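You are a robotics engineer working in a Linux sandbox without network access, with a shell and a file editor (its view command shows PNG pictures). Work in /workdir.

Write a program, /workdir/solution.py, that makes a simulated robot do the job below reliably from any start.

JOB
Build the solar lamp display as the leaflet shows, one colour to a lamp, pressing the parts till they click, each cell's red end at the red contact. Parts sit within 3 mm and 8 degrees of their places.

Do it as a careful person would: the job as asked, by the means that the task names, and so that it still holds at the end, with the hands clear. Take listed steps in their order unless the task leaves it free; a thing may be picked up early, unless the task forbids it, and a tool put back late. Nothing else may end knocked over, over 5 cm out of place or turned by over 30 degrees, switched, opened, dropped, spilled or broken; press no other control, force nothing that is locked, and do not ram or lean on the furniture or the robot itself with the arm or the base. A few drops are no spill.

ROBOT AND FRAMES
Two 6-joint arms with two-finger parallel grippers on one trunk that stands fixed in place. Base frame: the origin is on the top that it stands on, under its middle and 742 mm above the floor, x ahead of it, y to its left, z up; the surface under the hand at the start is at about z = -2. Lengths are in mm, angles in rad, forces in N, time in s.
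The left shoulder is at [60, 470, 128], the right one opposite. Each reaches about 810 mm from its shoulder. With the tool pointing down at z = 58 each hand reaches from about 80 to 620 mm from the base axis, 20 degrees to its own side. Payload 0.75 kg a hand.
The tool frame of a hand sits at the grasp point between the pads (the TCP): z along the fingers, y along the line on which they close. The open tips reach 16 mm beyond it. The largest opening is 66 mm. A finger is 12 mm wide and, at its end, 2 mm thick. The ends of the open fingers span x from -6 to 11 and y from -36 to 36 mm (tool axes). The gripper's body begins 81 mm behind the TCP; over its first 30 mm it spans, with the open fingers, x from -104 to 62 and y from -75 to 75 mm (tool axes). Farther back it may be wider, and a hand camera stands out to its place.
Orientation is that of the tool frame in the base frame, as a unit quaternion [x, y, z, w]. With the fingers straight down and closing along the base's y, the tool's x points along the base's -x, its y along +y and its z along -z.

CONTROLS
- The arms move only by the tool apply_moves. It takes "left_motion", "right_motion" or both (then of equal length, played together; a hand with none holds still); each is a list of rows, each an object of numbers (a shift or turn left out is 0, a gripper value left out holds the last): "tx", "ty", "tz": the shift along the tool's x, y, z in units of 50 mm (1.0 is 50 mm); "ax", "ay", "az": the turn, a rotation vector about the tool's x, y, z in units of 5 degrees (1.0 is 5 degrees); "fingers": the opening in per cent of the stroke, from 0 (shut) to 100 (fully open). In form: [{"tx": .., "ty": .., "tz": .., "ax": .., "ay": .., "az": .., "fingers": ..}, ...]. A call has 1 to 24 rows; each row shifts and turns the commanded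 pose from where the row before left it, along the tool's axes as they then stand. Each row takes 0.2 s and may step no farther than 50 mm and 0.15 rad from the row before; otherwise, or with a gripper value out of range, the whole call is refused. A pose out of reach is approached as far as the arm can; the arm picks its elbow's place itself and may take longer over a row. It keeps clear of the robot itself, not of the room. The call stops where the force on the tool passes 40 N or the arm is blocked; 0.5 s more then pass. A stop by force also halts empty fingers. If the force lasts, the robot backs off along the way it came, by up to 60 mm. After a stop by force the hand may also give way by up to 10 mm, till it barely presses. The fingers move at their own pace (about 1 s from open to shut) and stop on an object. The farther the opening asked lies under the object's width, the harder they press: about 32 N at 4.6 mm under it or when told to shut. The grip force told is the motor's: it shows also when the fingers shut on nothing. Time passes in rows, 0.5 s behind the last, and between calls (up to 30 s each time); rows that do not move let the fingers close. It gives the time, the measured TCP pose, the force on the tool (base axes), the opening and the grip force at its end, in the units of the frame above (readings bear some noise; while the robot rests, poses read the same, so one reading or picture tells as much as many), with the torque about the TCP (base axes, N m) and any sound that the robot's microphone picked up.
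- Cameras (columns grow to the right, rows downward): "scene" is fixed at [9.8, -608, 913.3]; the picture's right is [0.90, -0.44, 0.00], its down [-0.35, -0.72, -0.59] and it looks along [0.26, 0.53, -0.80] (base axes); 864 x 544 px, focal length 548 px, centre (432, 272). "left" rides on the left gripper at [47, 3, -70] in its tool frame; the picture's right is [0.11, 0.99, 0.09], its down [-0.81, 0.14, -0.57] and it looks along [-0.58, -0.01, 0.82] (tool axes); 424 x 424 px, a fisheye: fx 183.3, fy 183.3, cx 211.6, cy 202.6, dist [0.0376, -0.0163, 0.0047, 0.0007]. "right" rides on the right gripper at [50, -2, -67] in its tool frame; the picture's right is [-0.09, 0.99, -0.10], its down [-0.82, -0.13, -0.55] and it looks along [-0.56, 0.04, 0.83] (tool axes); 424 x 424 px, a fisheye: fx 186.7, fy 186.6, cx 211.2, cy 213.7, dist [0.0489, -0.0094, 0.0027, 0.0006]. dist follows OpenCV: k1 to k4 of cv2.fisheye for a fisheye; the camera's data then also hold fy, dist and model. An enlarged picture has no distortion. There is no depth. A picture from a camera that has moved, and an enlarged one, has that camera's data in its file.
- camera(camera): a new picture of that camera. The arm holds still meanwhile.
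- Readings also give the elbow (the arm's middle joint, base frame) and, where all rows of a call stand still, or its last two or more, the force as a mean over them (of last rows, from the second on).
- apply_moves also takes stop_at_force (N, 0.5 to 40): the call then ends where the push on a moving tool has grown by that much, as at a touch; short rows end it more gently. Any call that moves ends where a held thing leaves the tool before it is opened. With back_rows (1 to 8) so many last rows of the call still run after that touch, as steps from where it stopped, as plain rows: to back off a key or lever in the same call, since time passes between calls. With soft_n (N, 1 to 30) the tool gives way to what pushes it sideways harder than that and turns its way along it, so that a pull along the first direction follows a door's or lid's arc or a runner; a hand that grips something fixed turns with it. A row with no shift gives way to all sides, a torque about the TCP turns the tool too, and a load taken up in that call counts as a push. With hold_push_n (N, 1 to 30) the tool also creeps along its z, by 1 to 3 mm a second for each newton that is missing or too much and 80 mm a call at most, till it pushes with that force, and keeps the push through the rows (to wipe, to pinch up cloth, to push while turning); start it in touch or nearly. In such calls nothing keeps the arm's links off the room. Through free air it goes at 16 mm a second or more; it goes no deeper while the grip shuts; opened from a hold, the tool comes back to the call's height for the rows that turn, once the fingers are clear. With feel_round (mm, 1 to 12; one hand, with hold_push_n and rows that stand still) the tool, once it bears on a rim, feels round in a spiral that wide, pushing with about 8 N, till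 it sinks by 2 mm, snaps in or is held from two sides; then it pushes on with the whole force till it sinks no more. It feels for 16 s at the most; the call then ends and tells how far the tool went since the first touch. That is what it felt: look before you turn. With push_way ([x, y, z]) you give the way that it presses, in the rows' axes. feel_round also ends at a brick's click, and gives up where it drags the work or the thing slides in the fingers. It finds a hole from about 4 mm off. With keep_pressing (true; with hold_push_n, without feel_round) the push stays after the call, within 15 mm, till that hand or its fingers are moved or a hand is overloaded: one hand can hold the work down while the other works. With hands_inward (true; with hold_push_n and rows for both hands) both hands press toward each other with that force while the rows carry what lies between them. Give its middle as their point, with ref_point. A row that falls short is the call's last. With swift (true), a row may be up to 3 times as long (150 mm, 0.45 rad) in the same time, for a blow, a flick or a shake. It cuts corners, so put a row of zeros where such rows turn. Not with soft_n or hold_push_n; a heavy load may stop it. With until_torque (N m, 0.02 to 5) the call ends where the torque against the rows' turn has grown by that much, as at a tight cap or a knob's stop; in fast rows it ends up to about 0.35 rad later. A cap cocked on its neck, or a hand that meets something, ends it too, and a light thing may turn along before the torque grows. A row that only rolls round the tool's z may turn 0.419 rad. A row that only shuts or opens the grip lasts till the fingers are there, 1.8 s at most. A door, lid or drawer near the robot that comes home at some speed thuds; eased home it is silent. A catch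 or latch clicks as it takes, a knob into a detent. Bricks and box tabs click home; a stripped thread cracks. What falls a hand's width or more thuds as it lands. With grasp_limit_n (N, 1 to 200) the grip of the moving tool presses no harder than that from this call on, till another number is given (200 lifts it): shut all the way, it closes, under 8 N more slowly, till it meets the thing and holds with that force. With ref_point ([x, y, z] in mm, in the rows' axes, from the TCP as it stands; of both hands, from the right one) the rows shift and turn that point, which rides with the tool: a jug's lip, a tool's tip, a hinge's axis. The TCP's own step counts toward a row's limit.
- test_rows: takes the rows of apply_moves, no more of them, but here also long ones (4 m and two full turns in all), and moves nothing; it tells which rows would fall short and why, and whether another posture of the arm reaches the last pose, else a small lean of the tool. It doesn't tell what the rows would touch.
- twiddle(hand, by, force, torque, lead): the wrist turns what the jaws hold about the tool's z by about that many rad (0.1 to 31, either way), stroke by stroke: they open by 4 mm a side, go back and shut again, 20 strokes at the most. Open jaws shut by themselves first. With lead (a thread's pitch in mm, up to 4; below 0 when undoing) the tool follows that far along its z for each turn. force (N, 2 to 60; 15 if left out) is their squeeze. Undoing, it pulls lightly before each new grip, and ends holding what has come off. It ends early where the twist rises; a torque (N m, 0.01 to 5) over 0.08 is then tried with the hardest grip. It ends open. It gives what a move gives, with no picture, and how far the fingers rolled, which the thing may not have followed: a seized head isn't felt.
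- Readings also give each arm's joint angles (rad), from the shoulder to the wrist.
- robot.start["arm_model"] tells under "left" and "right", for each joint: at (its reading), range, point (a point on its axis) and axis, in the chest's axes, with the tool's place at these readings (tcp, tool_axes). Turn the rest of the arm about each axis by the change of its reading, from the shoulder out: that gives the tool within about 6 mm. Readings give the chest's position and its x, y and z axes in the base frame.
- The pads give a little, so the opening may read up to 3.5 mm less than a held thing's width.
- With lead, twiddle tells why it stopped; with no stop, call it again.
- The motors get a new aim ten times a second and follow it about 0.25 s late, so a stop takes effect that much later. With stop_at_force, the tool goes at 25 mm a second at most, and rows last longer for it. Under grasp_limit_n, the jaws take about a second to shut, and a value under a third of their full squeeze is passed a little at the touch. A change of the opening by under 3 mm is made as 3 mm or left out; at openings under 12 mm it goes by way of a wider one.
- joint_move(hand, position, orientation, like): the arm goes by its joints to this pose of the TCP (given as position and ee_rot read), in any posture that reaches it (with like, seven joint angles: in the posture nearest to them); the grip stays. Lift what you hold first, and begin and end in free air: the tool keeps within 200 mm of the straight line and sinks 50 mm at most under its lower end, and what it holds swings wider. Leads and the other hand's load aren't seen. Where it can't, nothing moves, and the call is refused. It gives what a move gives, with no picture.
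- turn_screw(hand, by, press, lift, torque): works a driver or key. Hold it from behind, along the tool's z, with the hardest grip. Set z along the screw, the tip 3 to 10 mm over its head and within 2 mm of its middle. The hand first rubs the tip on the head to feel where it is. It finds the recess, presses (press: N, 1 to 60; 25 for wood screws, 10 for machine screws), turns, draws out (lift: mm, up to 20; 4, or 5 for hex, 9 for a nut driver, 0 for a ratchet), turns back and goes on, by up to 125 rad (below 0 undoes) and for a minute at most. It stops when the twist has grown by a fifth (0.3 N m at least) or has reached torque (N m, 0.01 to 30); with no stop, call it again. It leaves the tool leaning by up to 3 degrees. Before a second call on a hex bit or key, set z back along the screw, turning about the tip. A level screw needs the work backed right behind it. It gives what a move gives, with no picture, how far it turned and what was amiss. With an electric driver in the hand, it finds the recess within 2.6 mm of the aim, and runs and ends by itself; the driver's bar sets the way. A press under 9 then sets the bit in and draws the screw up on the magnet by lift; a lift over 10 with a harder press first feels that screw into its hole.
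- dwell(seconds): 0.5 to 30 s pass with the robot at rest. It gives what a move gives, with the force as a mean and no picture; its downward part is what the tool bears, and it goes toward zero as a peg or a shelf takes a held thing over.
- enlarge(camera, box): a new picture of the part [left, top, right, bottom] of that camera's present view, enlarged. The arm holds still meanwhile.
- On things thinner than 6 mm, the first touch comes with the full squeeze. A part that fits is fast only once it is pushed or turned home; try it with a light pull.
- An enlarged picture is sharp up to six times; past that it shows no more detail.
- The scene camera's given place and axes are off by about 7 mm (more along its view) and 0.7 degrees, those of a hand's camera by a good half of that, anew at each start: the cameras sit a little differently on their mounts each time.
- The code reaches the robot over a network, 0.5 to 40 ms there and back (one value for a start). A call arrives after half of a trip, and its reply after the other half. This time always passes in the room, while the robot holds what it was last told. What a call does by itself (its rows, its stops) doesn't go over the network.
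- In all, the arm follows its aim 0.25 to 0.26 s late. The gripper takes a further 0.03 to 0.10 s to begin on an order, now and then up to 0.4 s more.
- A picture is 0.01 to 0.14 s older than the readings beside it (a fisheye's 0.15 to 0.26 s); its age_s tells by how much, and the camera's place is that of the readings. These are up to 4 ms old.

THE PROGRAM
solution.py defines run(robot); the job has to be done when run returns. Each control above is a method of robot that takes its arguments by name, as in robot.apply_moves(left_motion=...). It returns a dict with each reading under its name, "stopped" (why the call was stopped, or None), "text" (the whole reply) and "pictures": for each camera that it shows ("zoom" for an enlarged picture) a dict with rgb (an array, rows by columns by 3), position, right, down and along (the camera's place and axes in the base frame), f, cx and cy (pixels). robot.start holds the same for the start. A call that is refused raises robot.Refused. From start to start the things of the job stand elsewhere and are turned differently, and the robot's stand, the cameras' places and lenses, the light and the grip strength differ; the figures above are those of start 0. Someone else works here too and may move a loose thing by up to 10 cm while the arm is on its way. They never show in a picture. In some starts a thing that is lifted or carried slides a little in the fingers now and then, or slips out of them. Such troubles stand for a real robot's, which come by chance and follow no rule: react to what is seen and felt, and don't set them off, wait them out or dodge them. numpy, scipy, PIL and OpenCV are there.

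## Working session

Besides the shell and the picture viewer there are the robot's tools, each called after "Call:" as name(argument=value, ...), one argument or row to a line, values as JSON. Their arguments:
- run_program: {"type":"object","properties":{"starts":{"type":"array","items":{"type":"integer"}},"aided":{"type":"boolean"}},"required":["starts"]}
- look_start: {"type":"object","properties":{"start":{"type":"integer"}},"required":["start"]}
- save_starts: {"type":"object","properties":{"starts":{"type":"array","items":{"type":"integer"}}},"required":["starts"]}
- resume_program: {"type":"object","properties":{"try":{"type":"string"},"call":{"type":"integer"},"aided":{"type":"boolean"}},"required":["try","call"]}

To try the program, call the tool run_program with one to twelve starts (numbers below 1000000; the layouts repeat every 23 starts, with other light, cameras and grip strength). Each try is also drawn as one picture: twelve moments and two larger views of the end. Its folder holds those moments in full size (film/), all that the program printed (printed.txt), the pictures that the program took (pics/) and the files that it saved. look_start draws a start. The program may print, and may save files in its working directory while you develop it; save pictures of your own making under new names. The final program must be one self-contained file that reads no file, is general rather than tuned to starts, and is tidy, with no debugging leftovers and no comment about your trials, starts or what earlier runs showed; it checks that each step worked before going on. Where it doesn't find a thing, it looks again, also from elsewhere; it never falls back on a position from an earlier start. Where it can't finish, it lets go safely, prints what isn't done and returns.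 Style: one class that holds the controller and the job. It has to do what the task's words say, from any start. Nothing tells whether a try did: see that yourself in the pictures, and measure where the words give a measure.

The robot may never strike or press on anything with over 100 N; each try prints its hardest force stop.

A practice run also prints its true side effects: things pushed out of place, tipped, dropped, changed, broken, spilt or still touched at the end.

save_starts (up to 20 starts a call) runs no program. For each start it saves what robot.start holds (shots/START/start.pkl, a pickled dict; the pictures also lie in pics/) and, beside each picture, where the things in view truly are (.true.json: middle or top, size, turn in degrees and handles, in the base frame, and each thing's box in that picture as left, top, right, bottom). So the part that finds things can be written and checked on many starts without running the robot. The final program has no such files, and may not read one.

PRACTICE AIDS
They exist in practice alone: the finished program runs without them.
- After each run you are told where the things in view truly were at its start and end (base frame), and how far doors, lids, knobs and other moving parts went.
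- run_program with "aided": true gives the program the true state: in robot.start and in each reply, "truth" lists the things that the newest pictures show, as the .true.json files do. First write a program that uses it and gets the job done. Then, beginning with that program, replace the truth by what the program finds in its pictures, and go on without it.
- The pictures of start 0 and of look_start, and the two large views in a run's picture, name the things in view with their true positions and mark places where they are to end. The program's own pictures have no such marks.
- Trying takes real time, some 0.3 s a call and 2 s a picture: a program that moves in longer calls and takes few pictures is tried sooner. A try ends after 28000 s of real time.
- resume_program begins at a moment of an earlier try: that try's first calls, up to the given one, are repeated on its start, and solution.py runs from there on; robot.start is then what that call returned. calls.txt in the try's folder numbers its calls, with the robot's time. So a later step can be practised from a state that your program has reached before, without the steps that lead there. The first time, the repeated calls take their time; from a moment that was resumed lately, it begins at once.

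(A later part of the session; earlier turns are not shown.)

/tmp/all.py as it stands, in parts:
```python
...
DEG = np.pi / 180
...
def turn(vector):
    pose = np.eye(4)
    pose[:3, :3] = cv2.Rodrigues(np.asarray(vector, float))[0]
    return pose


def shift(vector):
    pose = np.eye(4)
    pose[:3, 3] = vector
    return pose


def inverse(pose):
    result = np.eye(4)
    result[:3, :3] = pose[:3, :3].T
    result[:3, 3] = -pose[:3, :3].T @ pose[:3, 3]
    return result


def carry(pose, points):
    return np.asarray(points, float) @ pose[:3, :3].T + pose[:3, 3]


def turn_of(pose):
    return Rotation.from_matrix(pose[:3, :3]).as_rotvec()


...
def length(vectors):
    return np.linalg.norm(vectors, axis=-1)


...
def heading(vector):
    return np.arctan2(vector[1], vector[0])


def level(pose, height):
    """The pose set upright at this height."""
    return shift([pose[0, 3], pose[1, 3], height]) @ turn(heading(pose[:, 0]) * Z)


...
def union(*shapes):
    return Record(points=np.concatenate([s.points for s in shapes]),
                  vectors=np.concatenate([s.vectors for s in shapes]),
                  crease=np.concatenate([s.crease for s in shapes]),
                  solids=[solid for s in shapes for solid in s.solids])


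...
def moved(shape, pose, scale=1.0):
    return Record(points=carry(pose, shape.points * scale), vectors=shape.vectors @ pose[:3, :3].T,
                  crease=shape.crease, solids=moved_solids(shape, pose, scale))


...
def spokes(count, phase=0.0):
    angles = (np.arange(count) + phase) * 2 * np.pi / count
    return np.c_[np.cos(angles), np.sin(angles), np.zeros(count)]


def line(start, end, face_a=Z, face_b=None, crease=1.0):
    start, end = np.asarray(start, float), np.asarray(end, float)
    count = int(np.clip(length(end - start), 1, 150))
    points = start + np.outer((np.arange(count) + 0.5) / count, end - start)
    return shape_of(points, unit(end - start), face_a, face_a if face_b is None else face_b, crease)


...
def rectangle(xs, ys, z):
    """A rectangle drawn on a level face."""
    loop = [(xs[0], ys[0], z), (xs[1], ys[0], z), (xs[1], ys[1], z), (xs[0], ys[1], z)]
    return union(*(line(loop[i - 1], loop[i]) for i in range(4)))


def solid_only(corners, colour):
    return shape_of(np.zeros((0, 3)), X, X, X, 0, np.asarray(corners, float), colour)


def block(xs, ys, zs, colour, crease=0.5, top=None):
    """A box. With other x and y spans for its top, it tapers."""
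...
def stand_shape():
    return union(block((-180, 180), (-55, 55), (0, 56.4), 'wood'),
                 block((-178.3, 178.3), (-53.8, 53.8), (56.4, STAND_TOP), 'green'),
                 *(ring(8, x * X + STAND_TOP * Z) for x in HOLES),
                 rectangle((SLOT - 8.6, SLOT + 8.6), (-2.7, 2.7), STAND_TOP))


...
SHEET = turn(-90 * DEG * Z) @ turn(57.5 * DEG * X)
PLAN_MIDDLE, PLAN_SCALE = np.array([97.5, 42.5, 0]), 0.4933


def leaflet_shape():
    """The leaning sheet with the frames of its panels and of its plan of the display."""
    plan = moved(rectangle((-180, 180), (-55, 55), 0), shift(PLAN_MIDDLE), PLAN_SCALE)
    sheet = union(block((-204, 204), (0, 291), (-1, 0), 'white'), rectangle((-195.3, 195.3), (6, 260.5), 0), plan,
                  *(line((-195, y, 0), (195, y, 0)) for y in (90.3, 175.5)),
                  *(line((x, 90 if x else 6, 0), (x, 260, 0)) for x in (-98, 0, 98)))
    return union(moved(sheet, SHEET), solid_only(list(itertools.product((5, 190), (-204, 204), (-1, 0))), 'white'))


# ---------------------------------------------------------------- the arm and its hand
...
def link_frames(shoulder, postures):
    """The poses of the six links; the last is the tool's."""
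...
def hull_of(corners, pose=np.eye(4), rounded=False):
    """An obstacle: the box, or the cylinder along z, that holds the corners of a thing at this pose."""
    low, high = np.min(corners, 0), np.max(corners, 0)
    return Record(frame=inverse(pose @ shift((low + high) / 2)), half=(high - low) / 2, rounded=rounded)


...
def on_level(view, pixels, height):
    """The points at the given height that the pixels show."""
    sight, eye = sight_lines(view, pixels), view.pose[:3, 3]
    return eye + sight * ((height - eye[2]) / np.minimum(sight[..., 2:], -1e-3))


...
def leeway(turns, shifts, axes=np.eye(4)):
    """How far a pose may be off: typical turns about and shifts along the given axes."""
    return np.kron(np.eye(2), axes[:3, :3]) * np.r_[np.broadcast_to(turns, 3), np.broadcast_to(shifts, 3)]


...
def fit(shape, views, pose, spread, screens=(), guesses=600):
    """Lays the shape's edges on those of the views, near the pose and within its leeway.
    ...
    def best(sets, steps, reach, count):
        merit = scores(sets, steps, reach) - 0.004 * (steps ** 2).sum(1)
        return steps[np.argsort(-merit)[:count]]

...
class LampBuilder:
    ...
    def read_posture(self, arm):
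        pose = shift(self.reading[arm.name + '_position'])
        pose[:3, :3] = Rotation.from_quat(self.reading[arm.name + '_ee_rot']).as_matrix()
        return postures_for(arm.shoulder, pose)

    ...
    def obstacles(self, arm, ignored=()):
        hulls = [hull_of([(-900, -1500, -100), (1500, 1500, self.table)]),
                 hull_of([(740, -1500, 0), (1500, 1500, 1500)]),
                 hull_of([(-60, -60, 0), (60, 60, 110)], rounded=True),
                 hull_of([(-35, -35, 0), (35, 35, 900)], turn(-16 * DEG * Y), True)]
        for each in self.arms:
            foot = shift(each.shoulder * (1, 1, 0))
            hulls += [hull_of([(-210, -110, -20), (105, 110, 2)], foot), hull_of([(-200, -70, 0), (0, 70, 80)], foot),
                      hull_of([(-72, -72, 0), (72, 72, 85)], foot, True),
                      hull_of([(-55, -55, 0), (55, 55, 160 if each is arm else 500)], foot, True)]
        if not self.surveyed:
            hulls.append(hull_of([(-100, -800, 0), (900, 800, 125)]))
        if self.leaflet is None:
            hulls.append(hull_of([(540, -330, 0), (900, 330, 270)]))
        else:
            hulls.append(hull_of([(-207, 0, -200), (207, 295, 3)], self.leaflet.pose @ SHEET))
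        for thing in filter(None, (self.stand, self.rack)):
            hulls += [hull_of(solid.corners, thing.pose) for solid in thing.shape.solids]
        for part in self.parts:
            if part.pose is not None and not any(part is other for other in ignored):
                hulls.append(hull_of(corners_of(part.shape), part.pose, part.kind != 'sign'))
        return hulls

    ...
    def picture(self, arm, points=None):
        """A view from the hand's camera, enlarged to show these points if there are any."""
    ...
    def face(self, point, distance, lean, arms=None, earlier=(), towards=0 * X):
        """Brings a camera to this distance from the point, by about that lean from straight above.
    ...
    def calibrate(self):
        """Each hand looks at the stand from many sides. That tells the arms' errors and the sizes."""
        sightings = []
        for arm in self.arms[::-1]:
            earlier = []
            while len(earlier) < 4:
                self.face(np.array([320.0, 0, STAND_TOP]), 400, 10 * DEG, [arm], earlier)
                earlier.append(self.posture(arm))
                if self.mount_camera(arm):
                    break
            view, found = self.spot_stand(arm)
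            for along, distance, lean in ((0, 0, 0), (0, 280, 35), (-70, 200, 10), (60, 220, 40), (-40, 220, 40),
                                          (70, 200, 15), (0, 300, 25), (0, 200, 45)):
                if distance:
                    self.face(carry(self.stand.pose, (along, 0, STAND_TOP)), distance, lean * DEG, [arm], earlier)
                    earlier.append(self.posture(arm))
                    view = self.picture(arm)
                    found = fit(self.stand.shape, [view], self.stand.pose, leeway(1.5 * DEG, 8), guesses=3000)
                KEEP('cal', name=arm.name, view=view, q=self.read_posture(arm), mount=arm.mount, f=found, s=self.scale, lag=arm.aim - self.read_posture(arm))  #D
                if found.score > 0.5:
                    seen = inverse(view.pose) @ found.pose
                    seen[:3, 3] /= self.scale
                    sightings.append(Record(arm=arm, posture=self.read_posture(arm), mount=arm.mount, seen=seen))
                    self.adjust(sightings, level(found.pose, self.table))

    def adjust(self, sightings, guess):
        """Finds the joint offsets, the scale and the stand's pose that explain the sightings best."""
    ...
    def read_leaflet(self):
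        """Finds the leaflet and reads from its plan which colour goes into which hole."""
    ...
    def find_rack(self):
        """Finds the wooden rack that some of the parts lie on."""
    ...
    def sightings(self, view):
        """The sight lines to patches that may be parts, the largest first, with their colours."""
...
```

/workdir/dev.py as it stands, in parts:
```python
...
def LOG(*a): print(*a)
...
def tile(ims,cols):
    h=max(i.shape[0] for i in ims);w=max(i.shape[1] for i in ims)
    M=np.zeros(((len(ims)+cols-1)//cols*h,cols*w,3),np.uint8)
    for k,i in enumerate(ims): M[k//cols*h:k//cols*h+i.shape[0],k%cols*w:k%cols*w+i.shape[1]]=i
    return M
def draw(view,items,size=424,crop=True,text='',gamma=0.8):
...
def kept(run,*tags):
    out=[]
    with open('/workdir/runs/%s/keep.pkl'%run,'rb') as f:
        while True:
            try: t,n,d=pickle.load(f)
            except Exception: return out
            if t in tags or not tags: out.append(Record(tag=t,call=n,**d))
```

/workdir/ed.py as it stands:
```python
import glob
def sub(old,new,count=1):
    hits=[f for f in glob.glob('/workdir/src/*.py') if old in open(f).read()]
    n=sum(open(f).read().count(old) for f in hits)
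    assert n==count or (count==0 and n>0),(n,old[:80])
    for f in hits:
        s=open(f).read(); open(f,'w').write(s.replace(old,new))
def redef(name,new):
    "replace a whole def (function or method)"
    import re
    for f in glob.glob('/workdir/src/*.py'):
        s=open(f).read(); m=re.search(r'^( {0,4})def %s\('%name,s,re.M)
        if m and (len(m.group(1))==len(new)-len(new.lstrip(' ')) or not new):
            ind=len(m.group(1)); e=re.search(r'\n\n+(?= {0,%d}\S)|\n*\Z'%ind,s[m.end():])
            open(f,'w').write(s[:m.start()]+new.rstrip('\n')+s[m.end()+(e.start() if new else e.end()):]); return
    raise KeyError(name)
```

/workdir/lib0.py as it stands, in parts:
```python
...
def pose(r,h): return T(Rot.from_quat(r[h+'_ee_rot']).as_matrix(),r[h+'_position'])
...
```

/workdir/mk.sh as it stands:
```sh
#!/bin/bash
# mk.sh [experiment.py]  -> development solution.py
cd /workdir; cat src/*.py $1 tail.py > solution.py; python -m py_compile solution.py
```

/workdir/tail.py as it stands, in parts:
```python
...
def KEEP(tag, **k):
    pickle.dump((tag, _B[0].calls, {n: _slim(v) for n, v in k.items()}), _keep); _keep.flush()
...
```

View /workdir/start0/pics/000_scene.png

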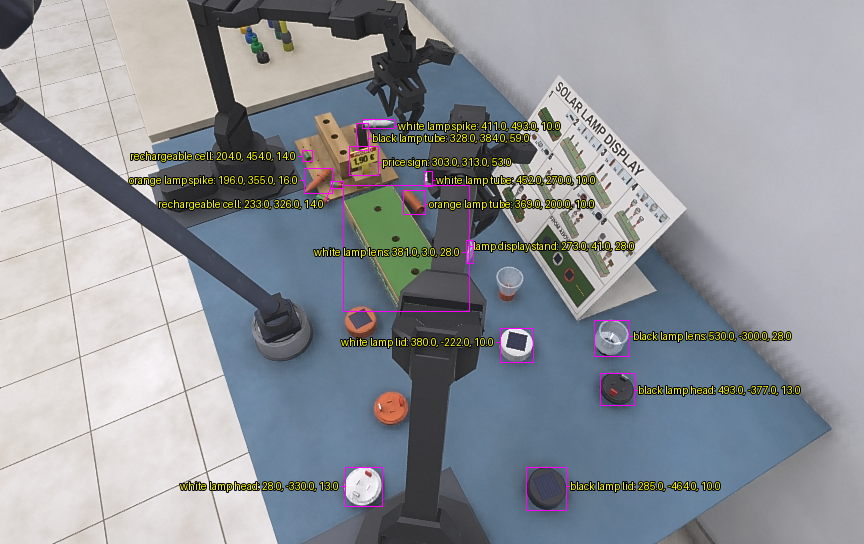

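```bash
cd /workdir && export OPENBLAS_NUM_THREADS=1 && cat > /tmp/e.py <<'EOF'
from ed import *
redef('adjust','''    def adjust(self, sightings):
        """Finds the joint offsets, the scale and the stand's pose that explain the sightings best."""
        owners = [int(sighting.arm is self.arms[1]) for sighting in sightings]
        postures = np.array([sighting.posture for sighting in sightings])
        guess = level(sightings[-1].found.pose, self.table)
        weights = []
        for sighting, wrist in zip(sightings, link_frames(0 * Z, postures)[4][:, :3, 3]):
            shake = leeway(0.15 * DEG, 0.4)
            shake[3:, :3] = np.cross(shake[:3, :3], sighting.found.pivot - sighting.arm.shoulder - wrist).T
            doubt = np.linalg.inv(sighting.found.information) + shake @ shake.T
            weights.append(np.linalg.inv(np.linalg.cholesky(doubt)))

        def decoded(values):
            stand = guess @ shift(values[12:15] * (50, 50, 10)) @ turn(0.1 * values[15] * Z)
            return values[:12].reshape(2, 6) * (1.5, 1.5, 1.5, 2, 2, 3) * DEG, stand, 1 + 0.06 * values[16]

        def misses(values):
            offsets, stand, scale = decoded(values)
            result = [values]
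            for sighting, weight, tool in zip(sightings, weights, link_frames(0 * Z, postures + offsets[owners])[5]):
                expected = inverse(shift(sighting.arm.shoulder) @ tool @ sighting.arm.mount) @ stand
                expected[:3, 3] *= sighting.scale / scale
                error, pivot = sighting.camera @ expected @ inverse(sighting.found.pose), sighting.found.pivot
                result.append(weight @ np.r_[turn_of(error), carry(error, pivot) - pivot])
            return np.concatenate(result)

        result = least_squares(misses, np.zeros(17), method='lm')
        (self.arms[0].offsets, self.arms[1].offsets), pose, self.scale = decoded(result.x)
        self.stand = Record(shape=moved(stand_shape(), np.eye(4), self.scale), pose=pose)
        self.table = pose[2, 3]
        if len(sightings) % 8 == 0: LOG('adjust', len(sightings), pose[:3, 3], round(heading(pose[:, 0]) / DEG, 1), round(360 * self.scale, 1), round(result.cost), self.arms[0].offsets / DEG, self.arms[1].offsets / DEG)  #D
''')
sub('''                    seen = inverse(view.pose) @ found.pose
                    seen[:3, 3] /= self.scale
                    sightings.append(Record(arm=arm, posture=self.read_posture(arm), mount=arm.mount, seen=seen))
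                    self.adjust(sightings, level(found.pose, self.table))
''','''                    sightings.append(Record(arm=arm, posture=self.read_posture(arm), camera=view.pose,
                                            found=found, scale=self.scale))
                    self.adjust(sightings)
''')
redef('turn_of','''def turn_of(pose):
    return Rotation.from_matrix(pose[:3, :3]).as_rotvec()
''')
sub("PLAN_MIDDLE, PLAN_SCALE = np.array([97.5, 42.5, 0]), 0.4933","PLAN_MIDDLE, PLAN_SCALE = np.array([103, 45, 0]), 0.5217")
redef('leaflet_shape','''def leaflet_shape():
    """The leaning sheet with the frames of its panels and of its plan of the display."""
    plan = moved(rectangle((-180, 180), (-55, 55), 0), shift(PLAN_MIDDLE), PLAN_SCALE)
    sheet = union(block((-215.7, 215.7), (0, 307.7), (-1, 0), 'white'), plan,
                  rectangle((-206.5, 206.5), (6.3, 275.5), 0),
                  *(line((-206, y, 0), (206, y, 0)) for y in (95.5, 185.6)),
                  *(line((x, 95 if x else 6, 0), (x, 275, 0)) for x in (-103.6, 0, 103.6)))
    return union(moved(sheet, SHEET), solid_only(list(itertools.product((5, 200), (-216, 216), (-1, 0))), 'white'))
''')
sub("hull_of([(-207, 0, -200), (207, 295, 3)]","hull_of([(-219, 0, -200), (219, 312, 3)]")
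EOF
python /tmp/e.py 2>&1 || PYTHONPATH=. python /tmp/e.py
cat > /tmp/t.py <<'EOF'
from dev import *
for run in ('014_start2','014_start3'):
    print(open('runs/%s/log.txt'%run).read()[-1500:])
    T=kept(run,'tile'); cv2.imwrite('v/tiles_%s.png'%run[-1],tile([draw(k.view,[],380,False,'%s %s'%(k.name,k.P[:2])) for k in T],5))
    S=kept(run,'seed'); print(len(S),S[0].view.rgb.shape)
    cv2.imwrite('v/seeds_%s.png'%run[-1],tile([draw(k.view,[],190,False,'%d %s %d'%(i,k.colour,k.n)) for i,k in enumerate(S)],10))
    for k in kept(run,'leaf'):
        f=fit(leaflet_shape(),[k.view],shift([570,0,-5]),leeway(np.array([0.3, 1, 4]) * DEG, (45, 45, 3)),guesses=12000); f=fit(leaflet_shape(),[k.view],f.pose,leeway(DEG,6)); print(f.score,f.pose[:3,3],turn_of(f.pose)/DEG)
EOF
PYTHONPATH=. python /tmp/t.py
```

```text
Traceback (most recent call last):
  File "/tmp/t.py", line 1, in <module>
    from dev import *
  File "/workdir/dev.py", line 6, in <module>
    exec(compile(_src,'/tmp/all.py','exec'))
    ~~~~^^^^^^^^^^^^^^^^^^^^^^^^^^^^^^^^^^^^
  File "/tmp/all.py", line 9, in <module>
    import cv2
ModuleNotFoundError: No module named 'cv2'
```

```bash
cd /workdir && export OPENBLAS_NUM_THREADS=1 && echo $PYTHONPATH; grep -n "PLAN_SCALE =" src/*; python /tmp/t.py
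```

```text
src/30_catalogue.py:58:PLAN_MIDDLE, PLAN_SCALE = np.array([103, 45, 0]), 0.5217
  12.0 #5 mount right 0.9 [-0.7  -3.46 -1.79] [0.37 0.16 0.14]
  14.5 #8 stand 0.56 [331.52 -57.11  24.23] 97.7 [ True  True  True]
  14.5 #8 stand 0.64 [330.67 -57.46  26.53] -82.2 [False False False]
  65.9 #33 adjust 8 [344.18 -61.44 -10.51] -84.1 385.3 [0.96 1.42 0.63 2.13 2.48 1.  ] [ 0.    0.    0.    0.    0.    0.    0.02  0.95 -0.16 -1.44 -0.55  1.63]
  79.7 #38 mount left 0.83 [ 1.21 -1.96 -4.87] [ 0.05 -0.06 -0.08]
  82.2 #41 stand 0.56 [341.15 -53.27  -9.07] 101.7 [ True  True  True]
  82.2 #41 stand 0.64 [339.46 -53.37  -2.53] -77.9 [False False False]
 138.8 #68 adjust 16 [334.24 -57.68  -3.93] -82.7 382.4 [1.43 1.95 0.53 3.18 2.58 1.94] [-0.51 -0.24  0.42  0.15 -0.1   4.28  1.14  0.48 -0.32 -1.34 -0.01  1.27]
 142.3 #71 leaflet 0.48 [577.58  31.1    4.9 ] [-0.59  0.05  2.56]
 142.3 #72 plan [ 75.  193.  176.5] [ 77.  195.5  87. ] [ 77.5 170.   48.5]
 147.5 #76 rack [0.52 0.53 0.07 0.08 0.08 0.07 0.33 0.32 0.07 0.14 0.08 0.06] [313.98 282.86  11.07] [336.82 282.28  -2.68] [-0.08 -0.09  9.53]
 201.0 #138 real 122 cpu 12

30 (424, 424, 3)
0.6661863662417619 [582.31  33.81  -6.85] [ 0.14 -0.32  4.57]
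87 [-3.76  4.6   8.25] [0.04 0.07 0.18]
  13.9 #8 stand 0.59 [309.78 -34.85 -16.94] 151.9 [ True  True  True]
  13.9 #8 stand 0.66 [308.25 -33.74 -18.73] -28.2 [False False False]
  64.0 #32 adjust 8 [320.08 -32.99 -18.71] -26.9 350.5 [1.53 1.14 0.97 1.85 2.36 2.25] [ 0.    0.    0.    0.    0.    0.    0.02  0.89  0.15 -1.03 -0.99 -1.87]
  78.4 #38 mount left 0.83 [-1.3   1.27  0.8 ] [-0.03 -0.06 -0.15]
  80.9 #41 stand 0.6 [297.22 -39.37 -13.54] 157.4 [ True  True  True]
  80.9 #41 stand 0.68 [299.09 -40.42 -15.35] -22.7 [False False False]
 135.4 #66 adjust 16 [314.64 -34.38 -11.08] -26.2 345.6 [1.57 1.16 0.64 2.27 3.21 2.39] [-0.6   0.27  0.28  2.03 -0.86  4.    0.42  0.35  0.16 -0.95 -0.44 -2.17]
 141.9 #69 leaflet 0.33 [606.62  -4.99  -9.28] [-0.22 -0.    0.9 ]
 154.3 #73 leaflet 0.4 [610.36  -4.61  -9.45] [0.05 0.13 0.1 ]
 158.3 #76 leaflet 0.39 [603.53  -4.22  -8.48] [-0.48  0.63  0.9 ]
 173.0 #81 leaflet 0.37 [586.92  12.33 -13.83] [-0.28 -0.71  2.06]
 184.3 #85 leaflet 0.38 [605.94  13.89 -10.31] [-0.71 -0.44  2.7 ]
 184.3 #85 Traceback (most recent call last):
  File "solution.py", line 1114, in run
    try: exp(b) if 'exp' in globals() else b.work()
         ~~~^^^
  File "solution.py", line 1080, in exp
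    b.calibrate(); b.read_leaflet(); b.find_rack()
                   ~~~~~~~~~~~~~~^^
  File "solution.py", line 1034, in read_leaflet
    raise RuntimeError('the leaflet could not be read')
RuntimeError: the leaflet could not be read

 184.3 #85 real 103 cpu 12
Traceback (most recent call last):
  File "/tmp/t.py", line 4, in <module>
    T=kept(run,'tile'); cv2.imwrite('v/tiles_%s.png'%run[-1],tile([draw(k.view,[],380,False,'%s %s'%(k.name,k.P[:2])) for k in T],5))
                                                             ~~~~^^^^^^^^^^^^^^^^^^^^^^^^^^^^^^^^^^^^^^^^^^^^^^^^^^^^^^^^^^^^^^^^^^^
  File "/workdir/dev.py", line 11, in tile
    h=max(i.shape[0] for i in ims);w=max(i.shape[1] for i in ims)
ValueError: max() iterable argument is empty
```

View /workdir/v/tiles_2.png

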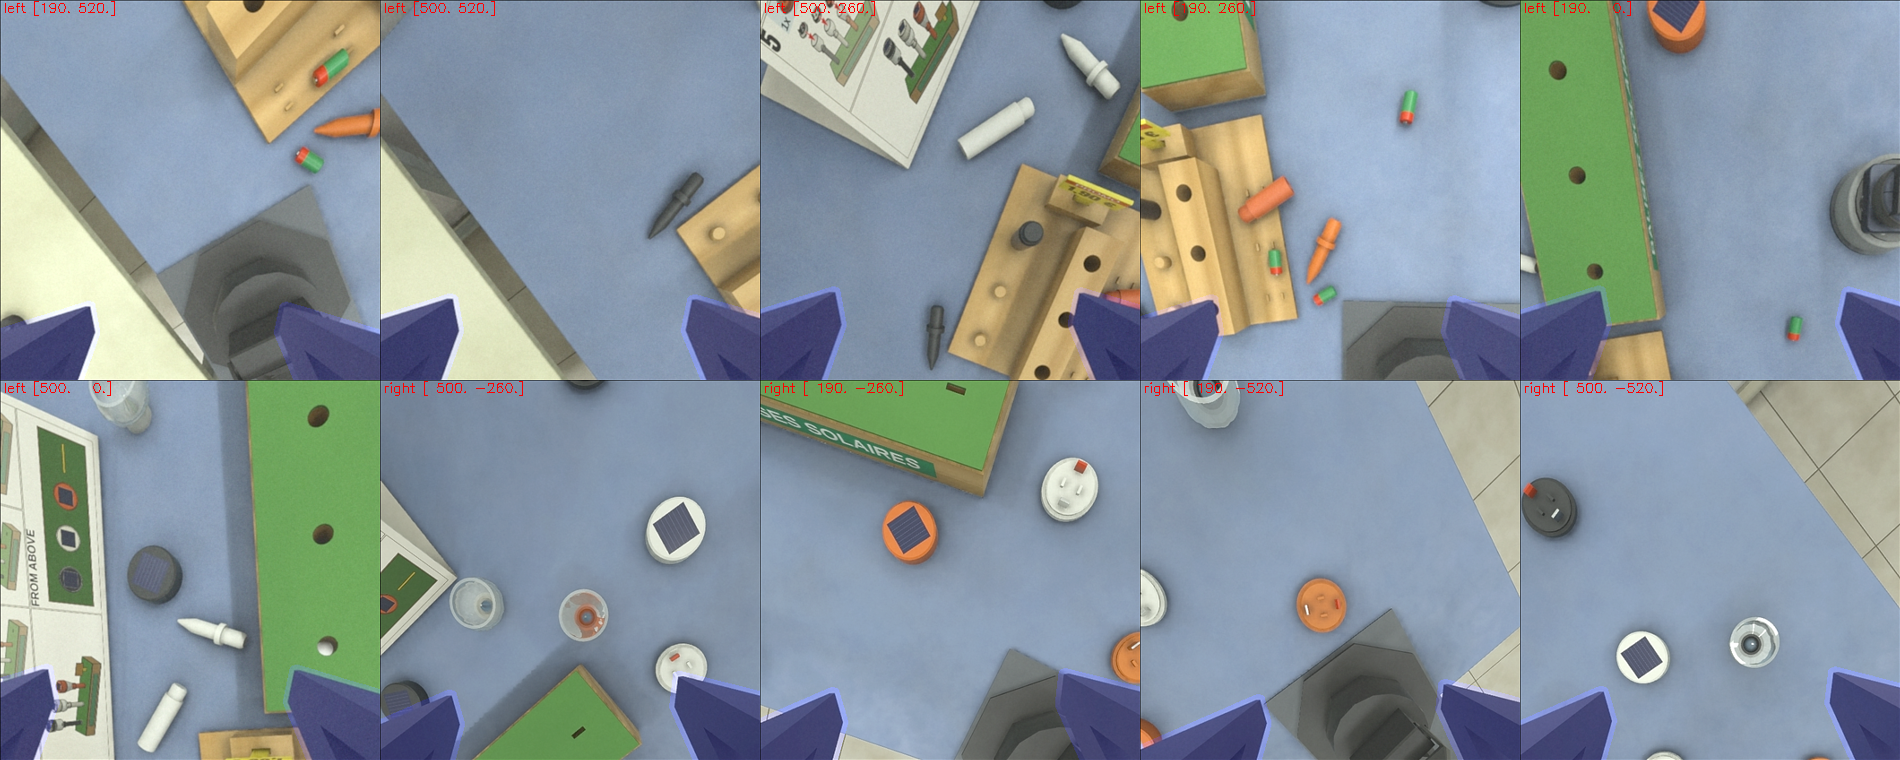

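View /workdir/v/seeds_2.png

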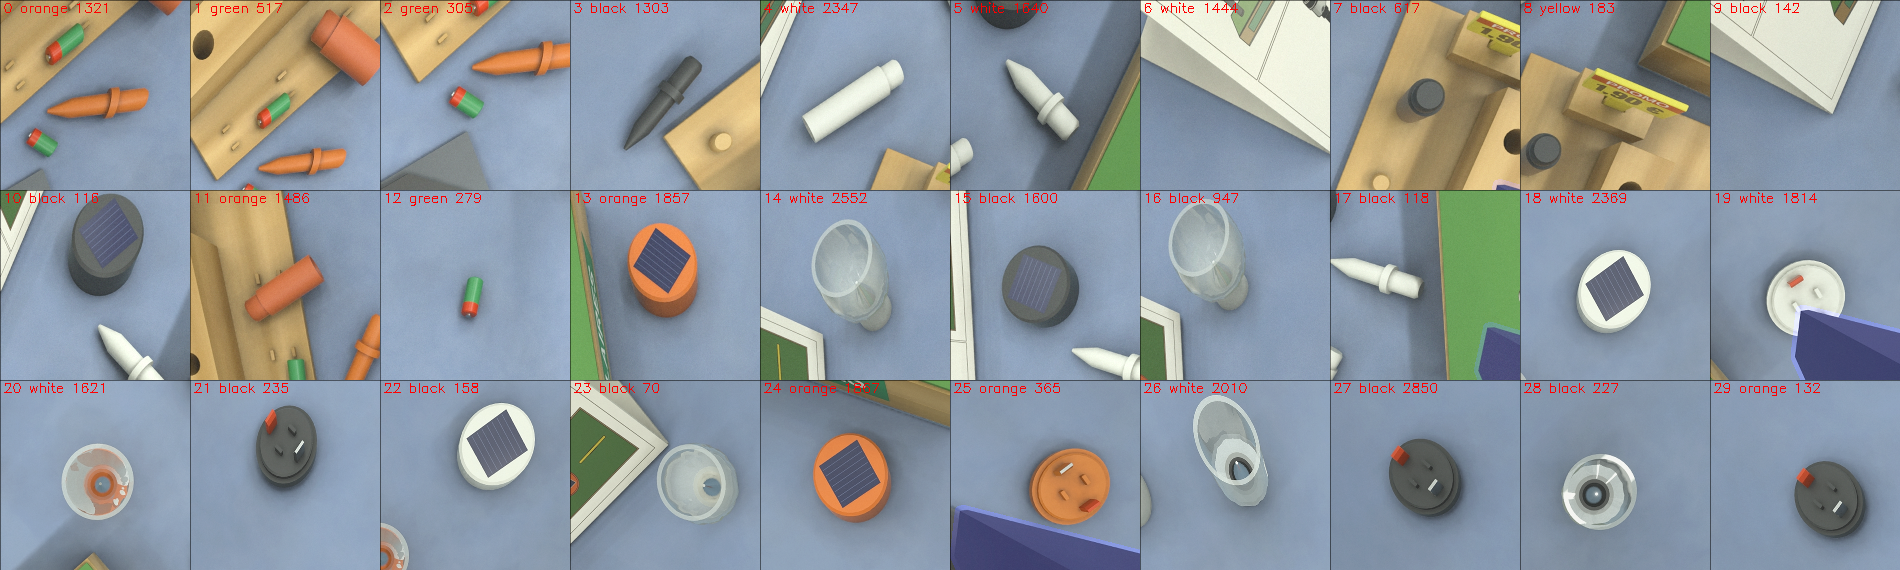

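```bash
cd /workdir && df -h . | tail -1 && cat > x1.py <<'EOF'
def exp(b):
    b.calibrate(); b.read_leaflet(); b.find_rack()
    KEEP('world',stand=b.stand.pose,rack=b.rack and b.rack.pose,leaflet=b.leaflet.pose,scale=b.scale,table=b.table)
    for lean,dist,sg in ((10,450,1),(35,380,-1)):
      for i,y in enumerate((520,260,0,-260,-520)[::sg]):
        for x in (190,500)[::(-1)**i]:
            P=np.array([x,y,0.]); arm=b.face(P,dist,lean*DEG); v=b.picture(arm,P+215*spokes(12)); KEEP('tile',name=arm.name,P=P,view=v,lean=lean)
            done=[]
            for px,c in b.sightings(v)[:14]:
                p=on_level(v,px.mean(0),b.table+18)
                if any(length(p-q)<25 for q in done) or length(p-P)>260: continue
                done.append(p); KEEP('seed',view=b.picture(arm,p+75*spokes(8)),point=p,colour=c,n=len(px),lean=lean,P=P)
EOF
./mk.sh x1.py
```

```text
/dev/vda        252G  1.8G   80G   3% /
```

Call:
run_program(
  starts=[0,1,3,4,5,6,8,10],
  aided=true,
)

```text
start 0: the program ran to its end; ended at 244 s after 222 calls; force stops 0; side effects: none; picture: runs/015_start0/film.png
truly, at the start (base frame, mm): lamp display stand middle [273.0, 41.0, 28.0], turned -91.0 degrees; price sign middle [303.0, 313.0, 53.0], turned -2.0 degrees; black lamp spike middle [391.0, 90.0, 9.0], turned -46.0 degrees; black lamp tube middle [328.0, 384.0, 59.0], turned -12.0 degrees; black lamp lens middle [530.0, -300.0, 28.0], turned 98.0 degrees; black lamp head middle [493.0, -377.0, 13.0], turned -159.0 degrees; rechargeable cell middle [204.0, 454.0, 14.0], turned 94.0 degrees; black lamp lid middle [285.0, -464.0, 10.0], turned 173.0 degrees; white lamp spike middle [411.0, 493.0, 10.0], turned -56.0 degrees; white lamp tube middle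 [452.0, 270.0, 10.0], turned 50.0 degrees; white lamp lens middle [381.0, 3.0, 28.0], turned -98.0 degrees; white lamp head middle [28.0, -330.0, 13.0], turned 35.0 degrees; rechargeable cell middle [233.0, 326.0, 14.0], turned -36.0 degrees; white lamp lid middle [380.0, -222.0, 10.0], turned -132.0 degrees; orange lamp spike middle [196.0, 355.0, 16.0], turned -83.0 degrees; orange lamp tube middle [369.0, 200.0, 10.0], turned -84.0 degrees
truly, at the end (base frame, mm): lamp display stand middle [273.0, 41.0, 28.0], turned -91.0 degrees; price sign middle [303.0, 313.0, 53.0], turned -2.0 degrees; black lamp spike middle [391.0, 90.0, 9.0], turned -46.0 degrees; black lamp tube middle [328.0, 384.0, 59.0], turned -12.0 degrees; black lamp lens middle [530.0, -300.0, 28.0], turned 98.0 degrees; black lamp head middle [493.0, -377.0, 13.0], turned -159.0 degrees; rechargeable cell middle [204.0, 454.0, 14.0], turned 94.0 degrees; black lamp lid middle [285.0, -464.0, 10.0], turned 173.0 degrees; white lamp spike middle [411.0, 493.0, 10.0], turned -56.0 degrees; white lamp tube middle [452.0, 270.0, 10.0], turned 50.0 degrees; white lamp lens middle [381.0, 3.0, 28.0], turned -98.0 degrees; rechargeable cell middle [233.0, 326.0, 14.0], turned -36.0 degrees; white lamp lid middle [380.0, -222.0, 10.0], turned -132.0 degrees; orange lamp spike middle [196.0, 355.0, 16.0], turned -83.0 degrees; orange lamp tube middle [369.0, 200.0, 10.0], turned -84.0 degrees; orange lamp lens middle [429.0, -112.0, 28.0], turned 156.0 degrees

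start 1: the program ran to its end; ended at 247 s after 226 calls; force stops 0; side effects: none; picture: runs/015_start1/film.png
truly, at the start (base frame, mm): lamp display stand middle [288.0, -109.0, 26.0], turned 124.0 degrees; price sign middle [372.0, 141.0, 48.0], turned 6.0 degrees; black lamp spike middle [333.0, 67.0, 8.0], turned 92.0 degrees; black lamp tube middle [403.0, 173.0, 53.0], turned 157.0 degrees; black lamp lens middle [390.0, -659.0, 26.0], turned 148.0 degrees; black lamp head middle [477.0, -465.0, 12.0], turned -45.0 degrees; rechargeable cell middle [125.0, 355.0, 5.0], turned -35.0 degrees; black lamp lid middle [369.0, -351.0, 9.0], turned -75.0 degrees; white lamp spike middle [482.0, 246.0, 8.0], turned 62.0 degrees; white lamp tube middle [373.0, 404.0, 9.0], turned -49.0 degrees; white lamp lens middle [273.0, -583.0, 26.0], turned -175.0 degrees; white lamp head middle [289.0, -360.0, 12.0], turned -156.0 degrees; rechargeable cell middle [214.0, 254.0, 5.0], turned 69.0 degrees; white lamp lid middle [581.0, -500.0, 9.0], turned 70.0 degrees; orange lamp spike middle [249.0, 356.0, 8.0], turned 126.0 degrees; orange lamp tube middle [198.0, 97.0, 9.0], turned 130.0 degrees
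truly, at the end (base frame, mm): lamp display stand middle [288.0, -109.0, 26.0], turned 124.0 degrees; price sign middle [372.0, 141.0, 48.0], turned 6.0 degrees; black lamp spike middle [333.0, 67.0, 8.0], turned 92.0 degrees; black lamp tube middle [403.0, 173.0, 53.0], turned 157.0 degrees; black lamp lens middle [390.0, -659.0, 26.0], turned 148.0 degrees; black lamp head middle [477.0, -465.0, 12.0], turned -45.0 degrees; rechargeable cell middle [125.0, 355.0, 5.0], turned -35.0 degrees; black lamp lid middle [369.0, -351.0, 9.0], turned -75.0 degrees; white lamp spike middle [482.0, 246.0, 8.0], turned 62.0 degrees; white lamp tube middle [373.0, 404.0, 9.0], turned -49.0 degrees; white lamp lens middle [273.0, -583.0, 26.0], turned -175.0 degrees; white lamp head middle [289.0, -360.0, 12.0], turned -156.0 degrees; rechargeable cell middle [214.0, 254.0, 5.0], turned 69.0 degrees; white lamp lid middle [581.0, -500.0, 9.0], turned 70.0 degrees; orange lamp spike middle [249.0, 356.0, 8.0], turned 126.0 degrees; orange lamp tube middle [198.0, 97.0, 9.0], turned 130.0 degrees

start 3: the program ran to its end; ended at 278 s after 200 calls; force stops 0; side effects: none; picture: runs/015_start3/film.png
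truly, at the start (base frame, mm): lamp display stand middle [315.0, -35.0, 21.0], turned -27.0 degrees; price sign middle [393.0, 154.0, 44.0], turned 4.0 degrees; black lamp spike middle [222.0, 291.0, 2.0], turned 83.0 degrees; black lamp tube middle [431.0, 210.0, 48.0], turned -44.0 degrees; black lamp lens middle [391.0, -277.0, 21.0], turned -154.0 degrees; black lamp head middle [451.0, -344.0, 7.0], turned 149.0 degrees; rechargeable cell middle [250.0, 356.0, -1.0], turned -92.0 degrees; black lamp lid middle [247.0, -539.0, 4.0], turned 73.0 degrees; white lamp spike middle [519.0, 136.0, 2.0], turned 111.0 degrees; white lamp tube middle [536.0, 251.0, 3.0], turned 21.0 degrees; white lamp lens middle [214.0, -330.0, 21.0], turned -16.0 degrees; white lamp head middle [177.0, -636.0, 7.0], turned 99.0 degrees; rechargeable cell middle [313.0, 291.0, 7.0], turned 146.0 degrees; white lamp lid middle [138.0, -354.0, 4.0], turned 94.0 degrees; orange lamp spike middle [181.0, 136.0, 2.0], turned -156.0 degrees; orange lamp tube middle [230.0, 197.0, 3.0], turned 85.0 degrees
truly, at the end (base frame, mm): lamp display stand middle [315.0, -35.0, 21.0], turned -27.0 degrees; price sign middle [393.0, 154.0, 44.0], turned 4.0 degrees; black lamp spike middle [222.0, 291.0, 2.0], turned 83.0 degrees; black lamp tube middle [431.0, 210.0, 48.0], turned -44.0 degrees; black lamp lens middle [391.0, -277.0, 21.0], turned -154.0 degrees; black lamp head middle [451.0, -344.0, 7.0], turned 149.0 degrees; rechargeable cell middle [250.0, 356.0, -1.0], turned -92.0 degrees; black lamp lid middle [247.0, -539.0, 4.0], turned 73.0 degrees; white lamp spike middle [519.0, 136.0, 2.0], turned 111.0 degrees; white lamp tube middle [536.0, 251.0, 3.0], turned 21.0 degrees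; white lamp lens middle [214.0, -330.0, 21.0], turned -16.0 degrees; white lamp head middle [177.0, -636.0, 7.0], turned 99.0 degrees; rechargeable cell middle [313.0, 291.0, 7.0], turned 146.0 degrees; white lamp lid middle [138.0, -354.0, 4.0], turned 94.0 degrees; orange lamp spike middle [181.0, 136.0, 2.0], turned -156.0 degrees; orange lamp tube middle [230.0, 197.0, 3.0], turned 85.0 degrees

start 4: the program ran to its end; ended at 291 s after 219 calls; force stops 0; side effects: none; picture: runs/015_start4/film.png
truly, at the start (base frame, mm): lamp display stand middle [319.0, 8.0, 25.0], turned -88.0 degrees; price sign middle [368.0, 246.0, 49.0], turned 0.0 degrees; black lamp spike middle [473.0, 198.0, 5.0], turned -93.0 degrees; black lamp tube middle [408.0, 302.0, 54.0], turned 145.0 degrees; black lamp lens middle [132.0, -219.0, 25.0], turned -145.0 degrees; black lamp head middle [517.0, -165.0, 10.0], turned 158.0 degrees; rechargeable cell middle [114.0, 322.0, 3.0], turned 17.0 degrees; black lamp lid middle [288.0, -466.0, 7.0], turned 10.0 degrees; white lamp spike middle [474.0, 298.0, 5.0], turned 65.0 degrees; white lamp tube middle [404.0, 492.0, 7.0], turned -50.0 degrees; white lamp lens middle [322.0, -283.0, 25.0], turned -31.0 degrees; white lamp head middle [135.0, -319.0, 10.0], turned 132.0 degrees; rechargeable cell middle [67.0, 248.0, 3.0], turned -115.0 degrees; white lamp lid middle [420.0, -529.0, 7.0], turned -94.0 degrees; orange lamp spike middle [282.0, 482.0, 5.0], turned 8.0 degrees; orange lamp tube middle [455.0, 99.0, 7.0], turned -131.0 degrees
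truly, at the end (base frame, mm): lamp display stand middle [319.0, 8.0, 25.0], turned -88.0 degrees; price sign middle [368.0, 246.0, 49.0], turned 0.0 degrees; black lamp spike middle [473.0, 198.0, 5.0], turned -93.0 degrees; black lamp tube middle [408.0, 302.0, 54.0], turned 145.0 degrees; black lamp lens middle [132.0, -219.0, 25.0], turned -145.0 degrees; black lamp head middle [517.0, -165.0, 10.0], turned 158.0 degrees; rechargeable cell middle [114.0, 322.0, 3.0], turned 17.0 degrees; black lamp lid middle [288.0, -466.0, 7.0], turned 10.0 degrees; white lamp spike middle [474.0, 298.0, 5.0], turned 65.0 degrees; white lamp tube middle [404.0, 492.0, 7.0], turned -50.0 degrees; white lamp lens middle [322.0, -283.0, 25.0], turned -31.0 degrees; white lamp head middle [135.0, -319.0, 10.0], turned 132.0 degrees; rechargeable cell middle [67.0, 248.0, 3.0], turned -115.0 degrees; white lamp lid middle [420.0, -529.0, 7.0], turned -94.0 degrees; orange lamp spike middle [282.0, 482.0, 5.0], turned 8.0 degrees; orange lamp tube middle [455.0, 99.0, 7.0], turned -131.0 degrees

start 5: the program ran to its end; ended at 293 s after 244 calls; force stops 0; side effects: none; picture: runs/015_start5/film.png
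truly, at the start (base frame, mm): lamp display stand middle [348.0, 32.0, 22.0], turned -171.0 degrees; price sign middle [373.0, 233.0, 45.0], turned -3.0 degrees; black lamp spike middle [456.0, 417.0, 8.0], turned -23.0 degrees; black lamp tube middle [389.0, 273.0, 50.0], turned -124.0 degrees; black lamp lens middle [199.0, -436.0, 22.0], turned 166.0 degrees; black lamp head middle [347.0, -290.0, 7.0], turned -121.0 degrees; rechargeable cell middle [159.0, 316.0, 0.0], turned -1.0 degrees; black lamp lid middle [98.0, -106.0, 4.0], turned -67.0 degrees; white lamp spike middle [508.0, 282.0, 3.0], turned 44.0 degrees; white lamp tube middle [603.0, 305.0, 4.0], turned -124.0 degrees; white lamp lens middle [481.0, -165.0, 22.0], turned 37.0 degrees; white lamp head middle [166.0, -289.0, 7.0], turned 100.0 degrees; rechargeable cell middle [97.0, 194.0, 0.0], turned -50.0 degrees; white lamp lid middle [234.0, -240.0, 4.0], turned 152.0 degrees; orange lamp spike middle [420.0, 163.0, 3.0], turned 52.0 degrees; orange lamp tube middle [79.0, 285.0, 4.0], turned -118.0 degrees
truly, at the end (base frame, mm): lamp display stand middle [348.0, 32.0, 22.0], turned -171.0 degrees; price sign middle [373.0, 233.0, 45.0], turned -3.0 degrees; black lamp spike middle [456.0, 417.0, 8.0], turned -23.0 degrees; black lamp tube middle [389.0, 273.0, 50.0], turned -124.0 degrees; black lamp lens middle [199.0, -436.0, 22.0], turned 166.0 degrees; black lamp head middle [347.0, -290.0, 7.0], turned -121.0 degrees; rechargeable cell middle [159.0, 316.0, 0.0], turned -1.0 degrees; black lamp lid middle [98.0, -106.0, 4.0], turned -67.0 degrees; white lamp spike middle [508.0, 282.0, 3.0], turned 44.0 degrees; white lamp tube middle [603.0, 305.0, 4.0], turned -124.0 degrees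; white lamp lens middle [481.0, -165.0, 22.0], turned 37.0 degrees; white lamp head middle [166.0, -289.0, 7.0], turned 100.0 degrees; rechargeable cell middle [97.0, 194.0, 0.0], turned -50.0 degrees; white lamp lid middle [234.0, -240.0, 4.0], turned 152.0 degrees; orange lamp spike middle [420.0, 163.0, 3.0], turned 52.0 degrees; orange lamp tube middle [79.0, 285.0, 4.0], turned -118.0 degrees

start 6: the program ran to its end; ended at 244 s after 221 calls; force stops 0; side effects: none; picture: runs/015_start6/film.png
truly, at the start (base frame, mm): lamp display stand middle [378.0, -86.0, 26.0], turned 61.0 degrees; price sign middle [388.0, 161.0, 50.0], turned 1.0 degrees; black lamp spike middle [320.0, 149.0, 14.0], turned -37.0 degrees; black lamp tube middle [406.0, 203.0, 56.0], turned 75.0 degrees; black lamp lens middle [582.0, -538.0, 26.0], turned -124.0 degrees; black lamp head middle [124.0, -324.0, 11.0], turned 38.0 degrees; rechargeable cell middle [216.0, 475.0, 4.0], turned -177.0 degrees; black lamp lid middle [412.0, -546.0, 8.0], turned 112.0 degrees; white lamp spike middle [191.0, -14.0, 6.0], turned 57.0 degrees; white lamp tube middle [84.0, 247.0, 8.0], turned -131.0 degrees; white lamp lens middle [461.0, -284.0, 26.0], turned 106.0 degrees; white lamp head middle [244.0, -337.0, 11.0], turned -62.0 degrees; rechargeable cell middle [306.0, 264.0, 12.0], turned 9.0 degrees; white lamp lid middle [327.0, -400.0, 8.0], turned -89.0 degrees; orange lamp spike middle [488.0, 308.0, 7.0], turned -176.0 degrees; orange lamp tube middle [149.0, 102.0, 8.0], turned 101.0 degrees
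truly, at the end (base frame, mm): lamp display stand middle [378.0, -86.0, 26.0], turned 61.0 degrees; price sign middle [388.0, 161.0, 50.0], turned 1.0 degrees; black lamp spike middle [320.0, 149.0, 14.0], turned -37.0 degrees; black lamp tube middle [406.0, 203.0, 56.0], turned 75.0 degrees; black lamp lens middle [582.0, -538.0, 26.0], turned -124.0 degrees; black lamp head middle [124.0, -324.0, 11.0], turned 38.0 degrees; rechargeable cell middle [216.0, 475.0, 4.0], turned -177.0 degrees; black lamp lid middle [412.0, -546.0, 8.0], turned 112.0 degrees; white lamp spike middle [191.0, -14.0, 6.0], turned 57.0 degrees; white lamp tube middle [84.0, 247.0, 8.0], turned -131.0 degrees; white lamp lens middle [461.0, -284.0, 26.0], turned 106.0 degrees; white lamp head middle [244.0, -337.0, 11.0], turned -62.0 degrees; rechargeable cell middle [306.0, 264.0, 12.0], turned 9.0 degrees; white lamp lid middle [327.0, -400.0, 8.0], turned -89.0 degrees; orange lamp spike middle [488.0, 308.0, 7.0], turned -176.0 degrees; orange lamp tube middle [149.0, 102.0, 8.0], turned 101.0 degrees

start 8: the program crashed; ended at 43 s after 21 calls; force stops 0; side effects: none; picture: runs/015_start8/film.png
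truly, at the start (base frame, mm): lamp display stand middle [268.0, 137.0, 21.0], turned -13.0 degrees; price sign middle [420.0, 333.0, 46.0], turned -5.0 degrees; black lamp tube middle [466.0, 362.0, 51.0], turned -157.0 degrees; black lamp lens middle [415.0, -218.0, 21.0], turned -34.0 degrees; black lamp head middle [508.0, -134.0, 5.0], turned -122.0 degrees; rechargeable cell middle [262.0, 533.0, -3.0], turned -89.0 degrees; black lamp lid middle [264.0, -475.0, 2.0], turned 110.0 degrees; white lamp spike middle [302.0, 470.0, 4.0], turned -134.0 degrees; white lamp tube middle [635.0, 414.0, 2.0], turned 51.0 degrees; white lamp lens middle [86.0, -87.0, 21.0], turned -160.0 degrees; white lamp head middle [487.0, 37.0, 5.0], turned -30.0 degrees; rechargeable cell middle [188.0, 273.0, -3.0], turned 42.0 degrees; white lamp lid middle [564.0, -194.0, 2.0], turned 142.0 degrees; orange lamp spike middle [480.0, 597.0, 0.0], turned 67.0 degrees; orange lamp tube middle [251.0, 286.0, 2.0], turned -77.0 degrees; orange lamp lens middle [490.0, -314.0, 21.0], turned 67.0 degrees
truly, at the end (base frame, mm): lamp display stand middle [268.0, 137.0, 21.0], turned -13.0 degrees; price sign middle [420.0, 333.0, 46.0], turned -5.0 degrees; black lamp spike middle [525.0, 531.0, 4.0], turned 3.0 degrees; black lamp tube middle [466.0, 362.0, 51.0], turned -157.0 degrees; black lamp lens middle [415.0, -218.0, 21.0], turned -34.0 degrees; black lamp head middle [508.0, -134.0, 5.0], turned -122.0 degrees; rechargeable cell middle [262.0, 533.0, -3.0], turned -89.0 degrees; black lamp lid middle [264.0, -475.0, 2.0], turned 110.0 degrees; white lamp spike middle [302.0, 470.0, 4.0], turned -134.0 degrees; white lamp tube middle [635.0, 414.0, 2.0], turned 51.0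 degrees; white lamp lens middle [86.0, -87.0, 21.0], turned -160.0 degrees; white lamp head middle [487.0, 37.0, 5.0], turned -30.0 degrees; rechargeable cell middle [188.0, 273.0, -3.0], turned 42.0 degrees; white lamp lid middle [564.0, -194.0, 2.0], turned 142.0 degrees; orange lamp spike middle [480.0, 597.0, 0.0], turned 67.0 degrees; orange lamp tube middle [251.0, 286.0, 2.0], turned -77.0 degrees
Traceback (most recent call last):
  File "solution.py", line 1122, in run
    try: exp(b) if 'exp' in globals() else b.work()
         ~~~^^^
  File "solution.py", line 1087, in exp
    b.calibrate(); b.read_leaflet(); b.find_rack()
    ~~~~~~~~~~~^^
  File "solution.py", line 970, in calibrate
    view, found = self.spot_stand(arm)
                  ~~~~~~~~~~~~~~~^^^^^
  File "solution.py", line 958, in spot_stand
    raise RuntimeError('the stand was not found')
RuntimeError: the stand was not found

start 10: the program crashed; ended at 171 s after 82 calls; force stops 0; side effects: none; picture: runs/015_start10/film.png
truly, at the start (base frame, mm): lamp display stand middle [318.0, 67.0, 25.0], turned -89.0 degrees; price sign middle [382.0, 333.0, 47.0], turned -4.0 degrees; black lamp spike middle [295.0, 582.0, 7.0], turned -24.0 degrees; black lamp tube middle [423.0, 385.0, 52.0], turned -94.0 degrees; black lamp lens middle [599.0, -229.0, 25.0], turned -8.0 degrees; black lamp head middle [322.0, -415.0, 12.0], turned -143.0 degrees; rechargeable cell middle [373.0, 597.0, 5.0], turned -61.0 degrees; black lamp lid middle [277.0, -227.0, 9.0], turned -135.0 degrees; white lamp spike middle [483.0, 411.0, 9.0], turned 80.0 degrees; white lamp tube middle [563.0, 245.0, 8.0], turned -101.0 degrees; white lamp lens middle [481.0, -403.0, 25.0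], turned 142.0 degrees; white lamp head middle [435.0, 139.0, 12.0], turned 80.0 degrees; rechargeable cell middle [410.0, 440.0, 12.0], turned 58.0 degrees; white lamp lid middle [97.0, -256.0, 9.0], turned 177.0 degrees; orange lamp spike middle [477.0, 264.0, 7.0], turned -35.0 degrees; orange lamp tube middle [201.0, 223.0, 8.0], turned 75.0 degrees
truly, at the end (base frame, mm): lamp display stand middle [318.0, 67.0, 25.0], turned -89.0 degrees; price sign middle [382.0, 333.0, 47.0], turned -4.0 degrees; black lamp spike middle [295.0, 582.0, 7.0], turned -24.0 degrees; black lamp tube middle [423.0, 385.0, 52.0], turned -94.0 degrees; black lamp lens middle [599.0, -229.0, 25.0], turned -8.0 degrees; black lamp head middle [322.0, -415.0, 12.0], turned -143.0 degrees; rechargeable cell middle [373.0, 597.0, 5.0], turned -61.0 degrees; black lamp lid middle [277.0, -227.0, 9.0], turned -135.0 degrees; white lamp spike middle [483.0, 411.0, 9.0], turned 80.0 degrees; white lamp tube middle [563.0, 245.0, 8.0], turned -101.0 degrees; white lamp lens middle [481.0, -403.0, 25.0], turned 142.0 degrees; white lamp head middle [435.0, 139.0, 12.0], turned 80.0 degrees; white lamp lid middle [97.0, -256.0, 9.0], turned 177.0 degrees; orange lamp spike middle [477.0, 264.0, 7.0], turned -35.0 degrees; orange lamp tube middle [201.0, 223.0, 8.0], turned 75.0 degrees; orange lamp lens middle [512.0, -178.0, 25.0], turned -73.0 degrees
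Traceback (most recent call last):
  File "solution.py", line 1122, in run
    try: exp(b) if 'exp' in globals() else b.work()
         ~~~^^^
  File "solution.py", line 1087, in exp
    b.calibrate(); b.read_leaflet(); b.find_rack()
                   ~~~~~~~~~~~~~~^^
  File "solution.py", line 1041, in read_leaflet
    raise RuntimeError('the leaflet could not be read')
RuntimeError: the leaflet could not be read
```

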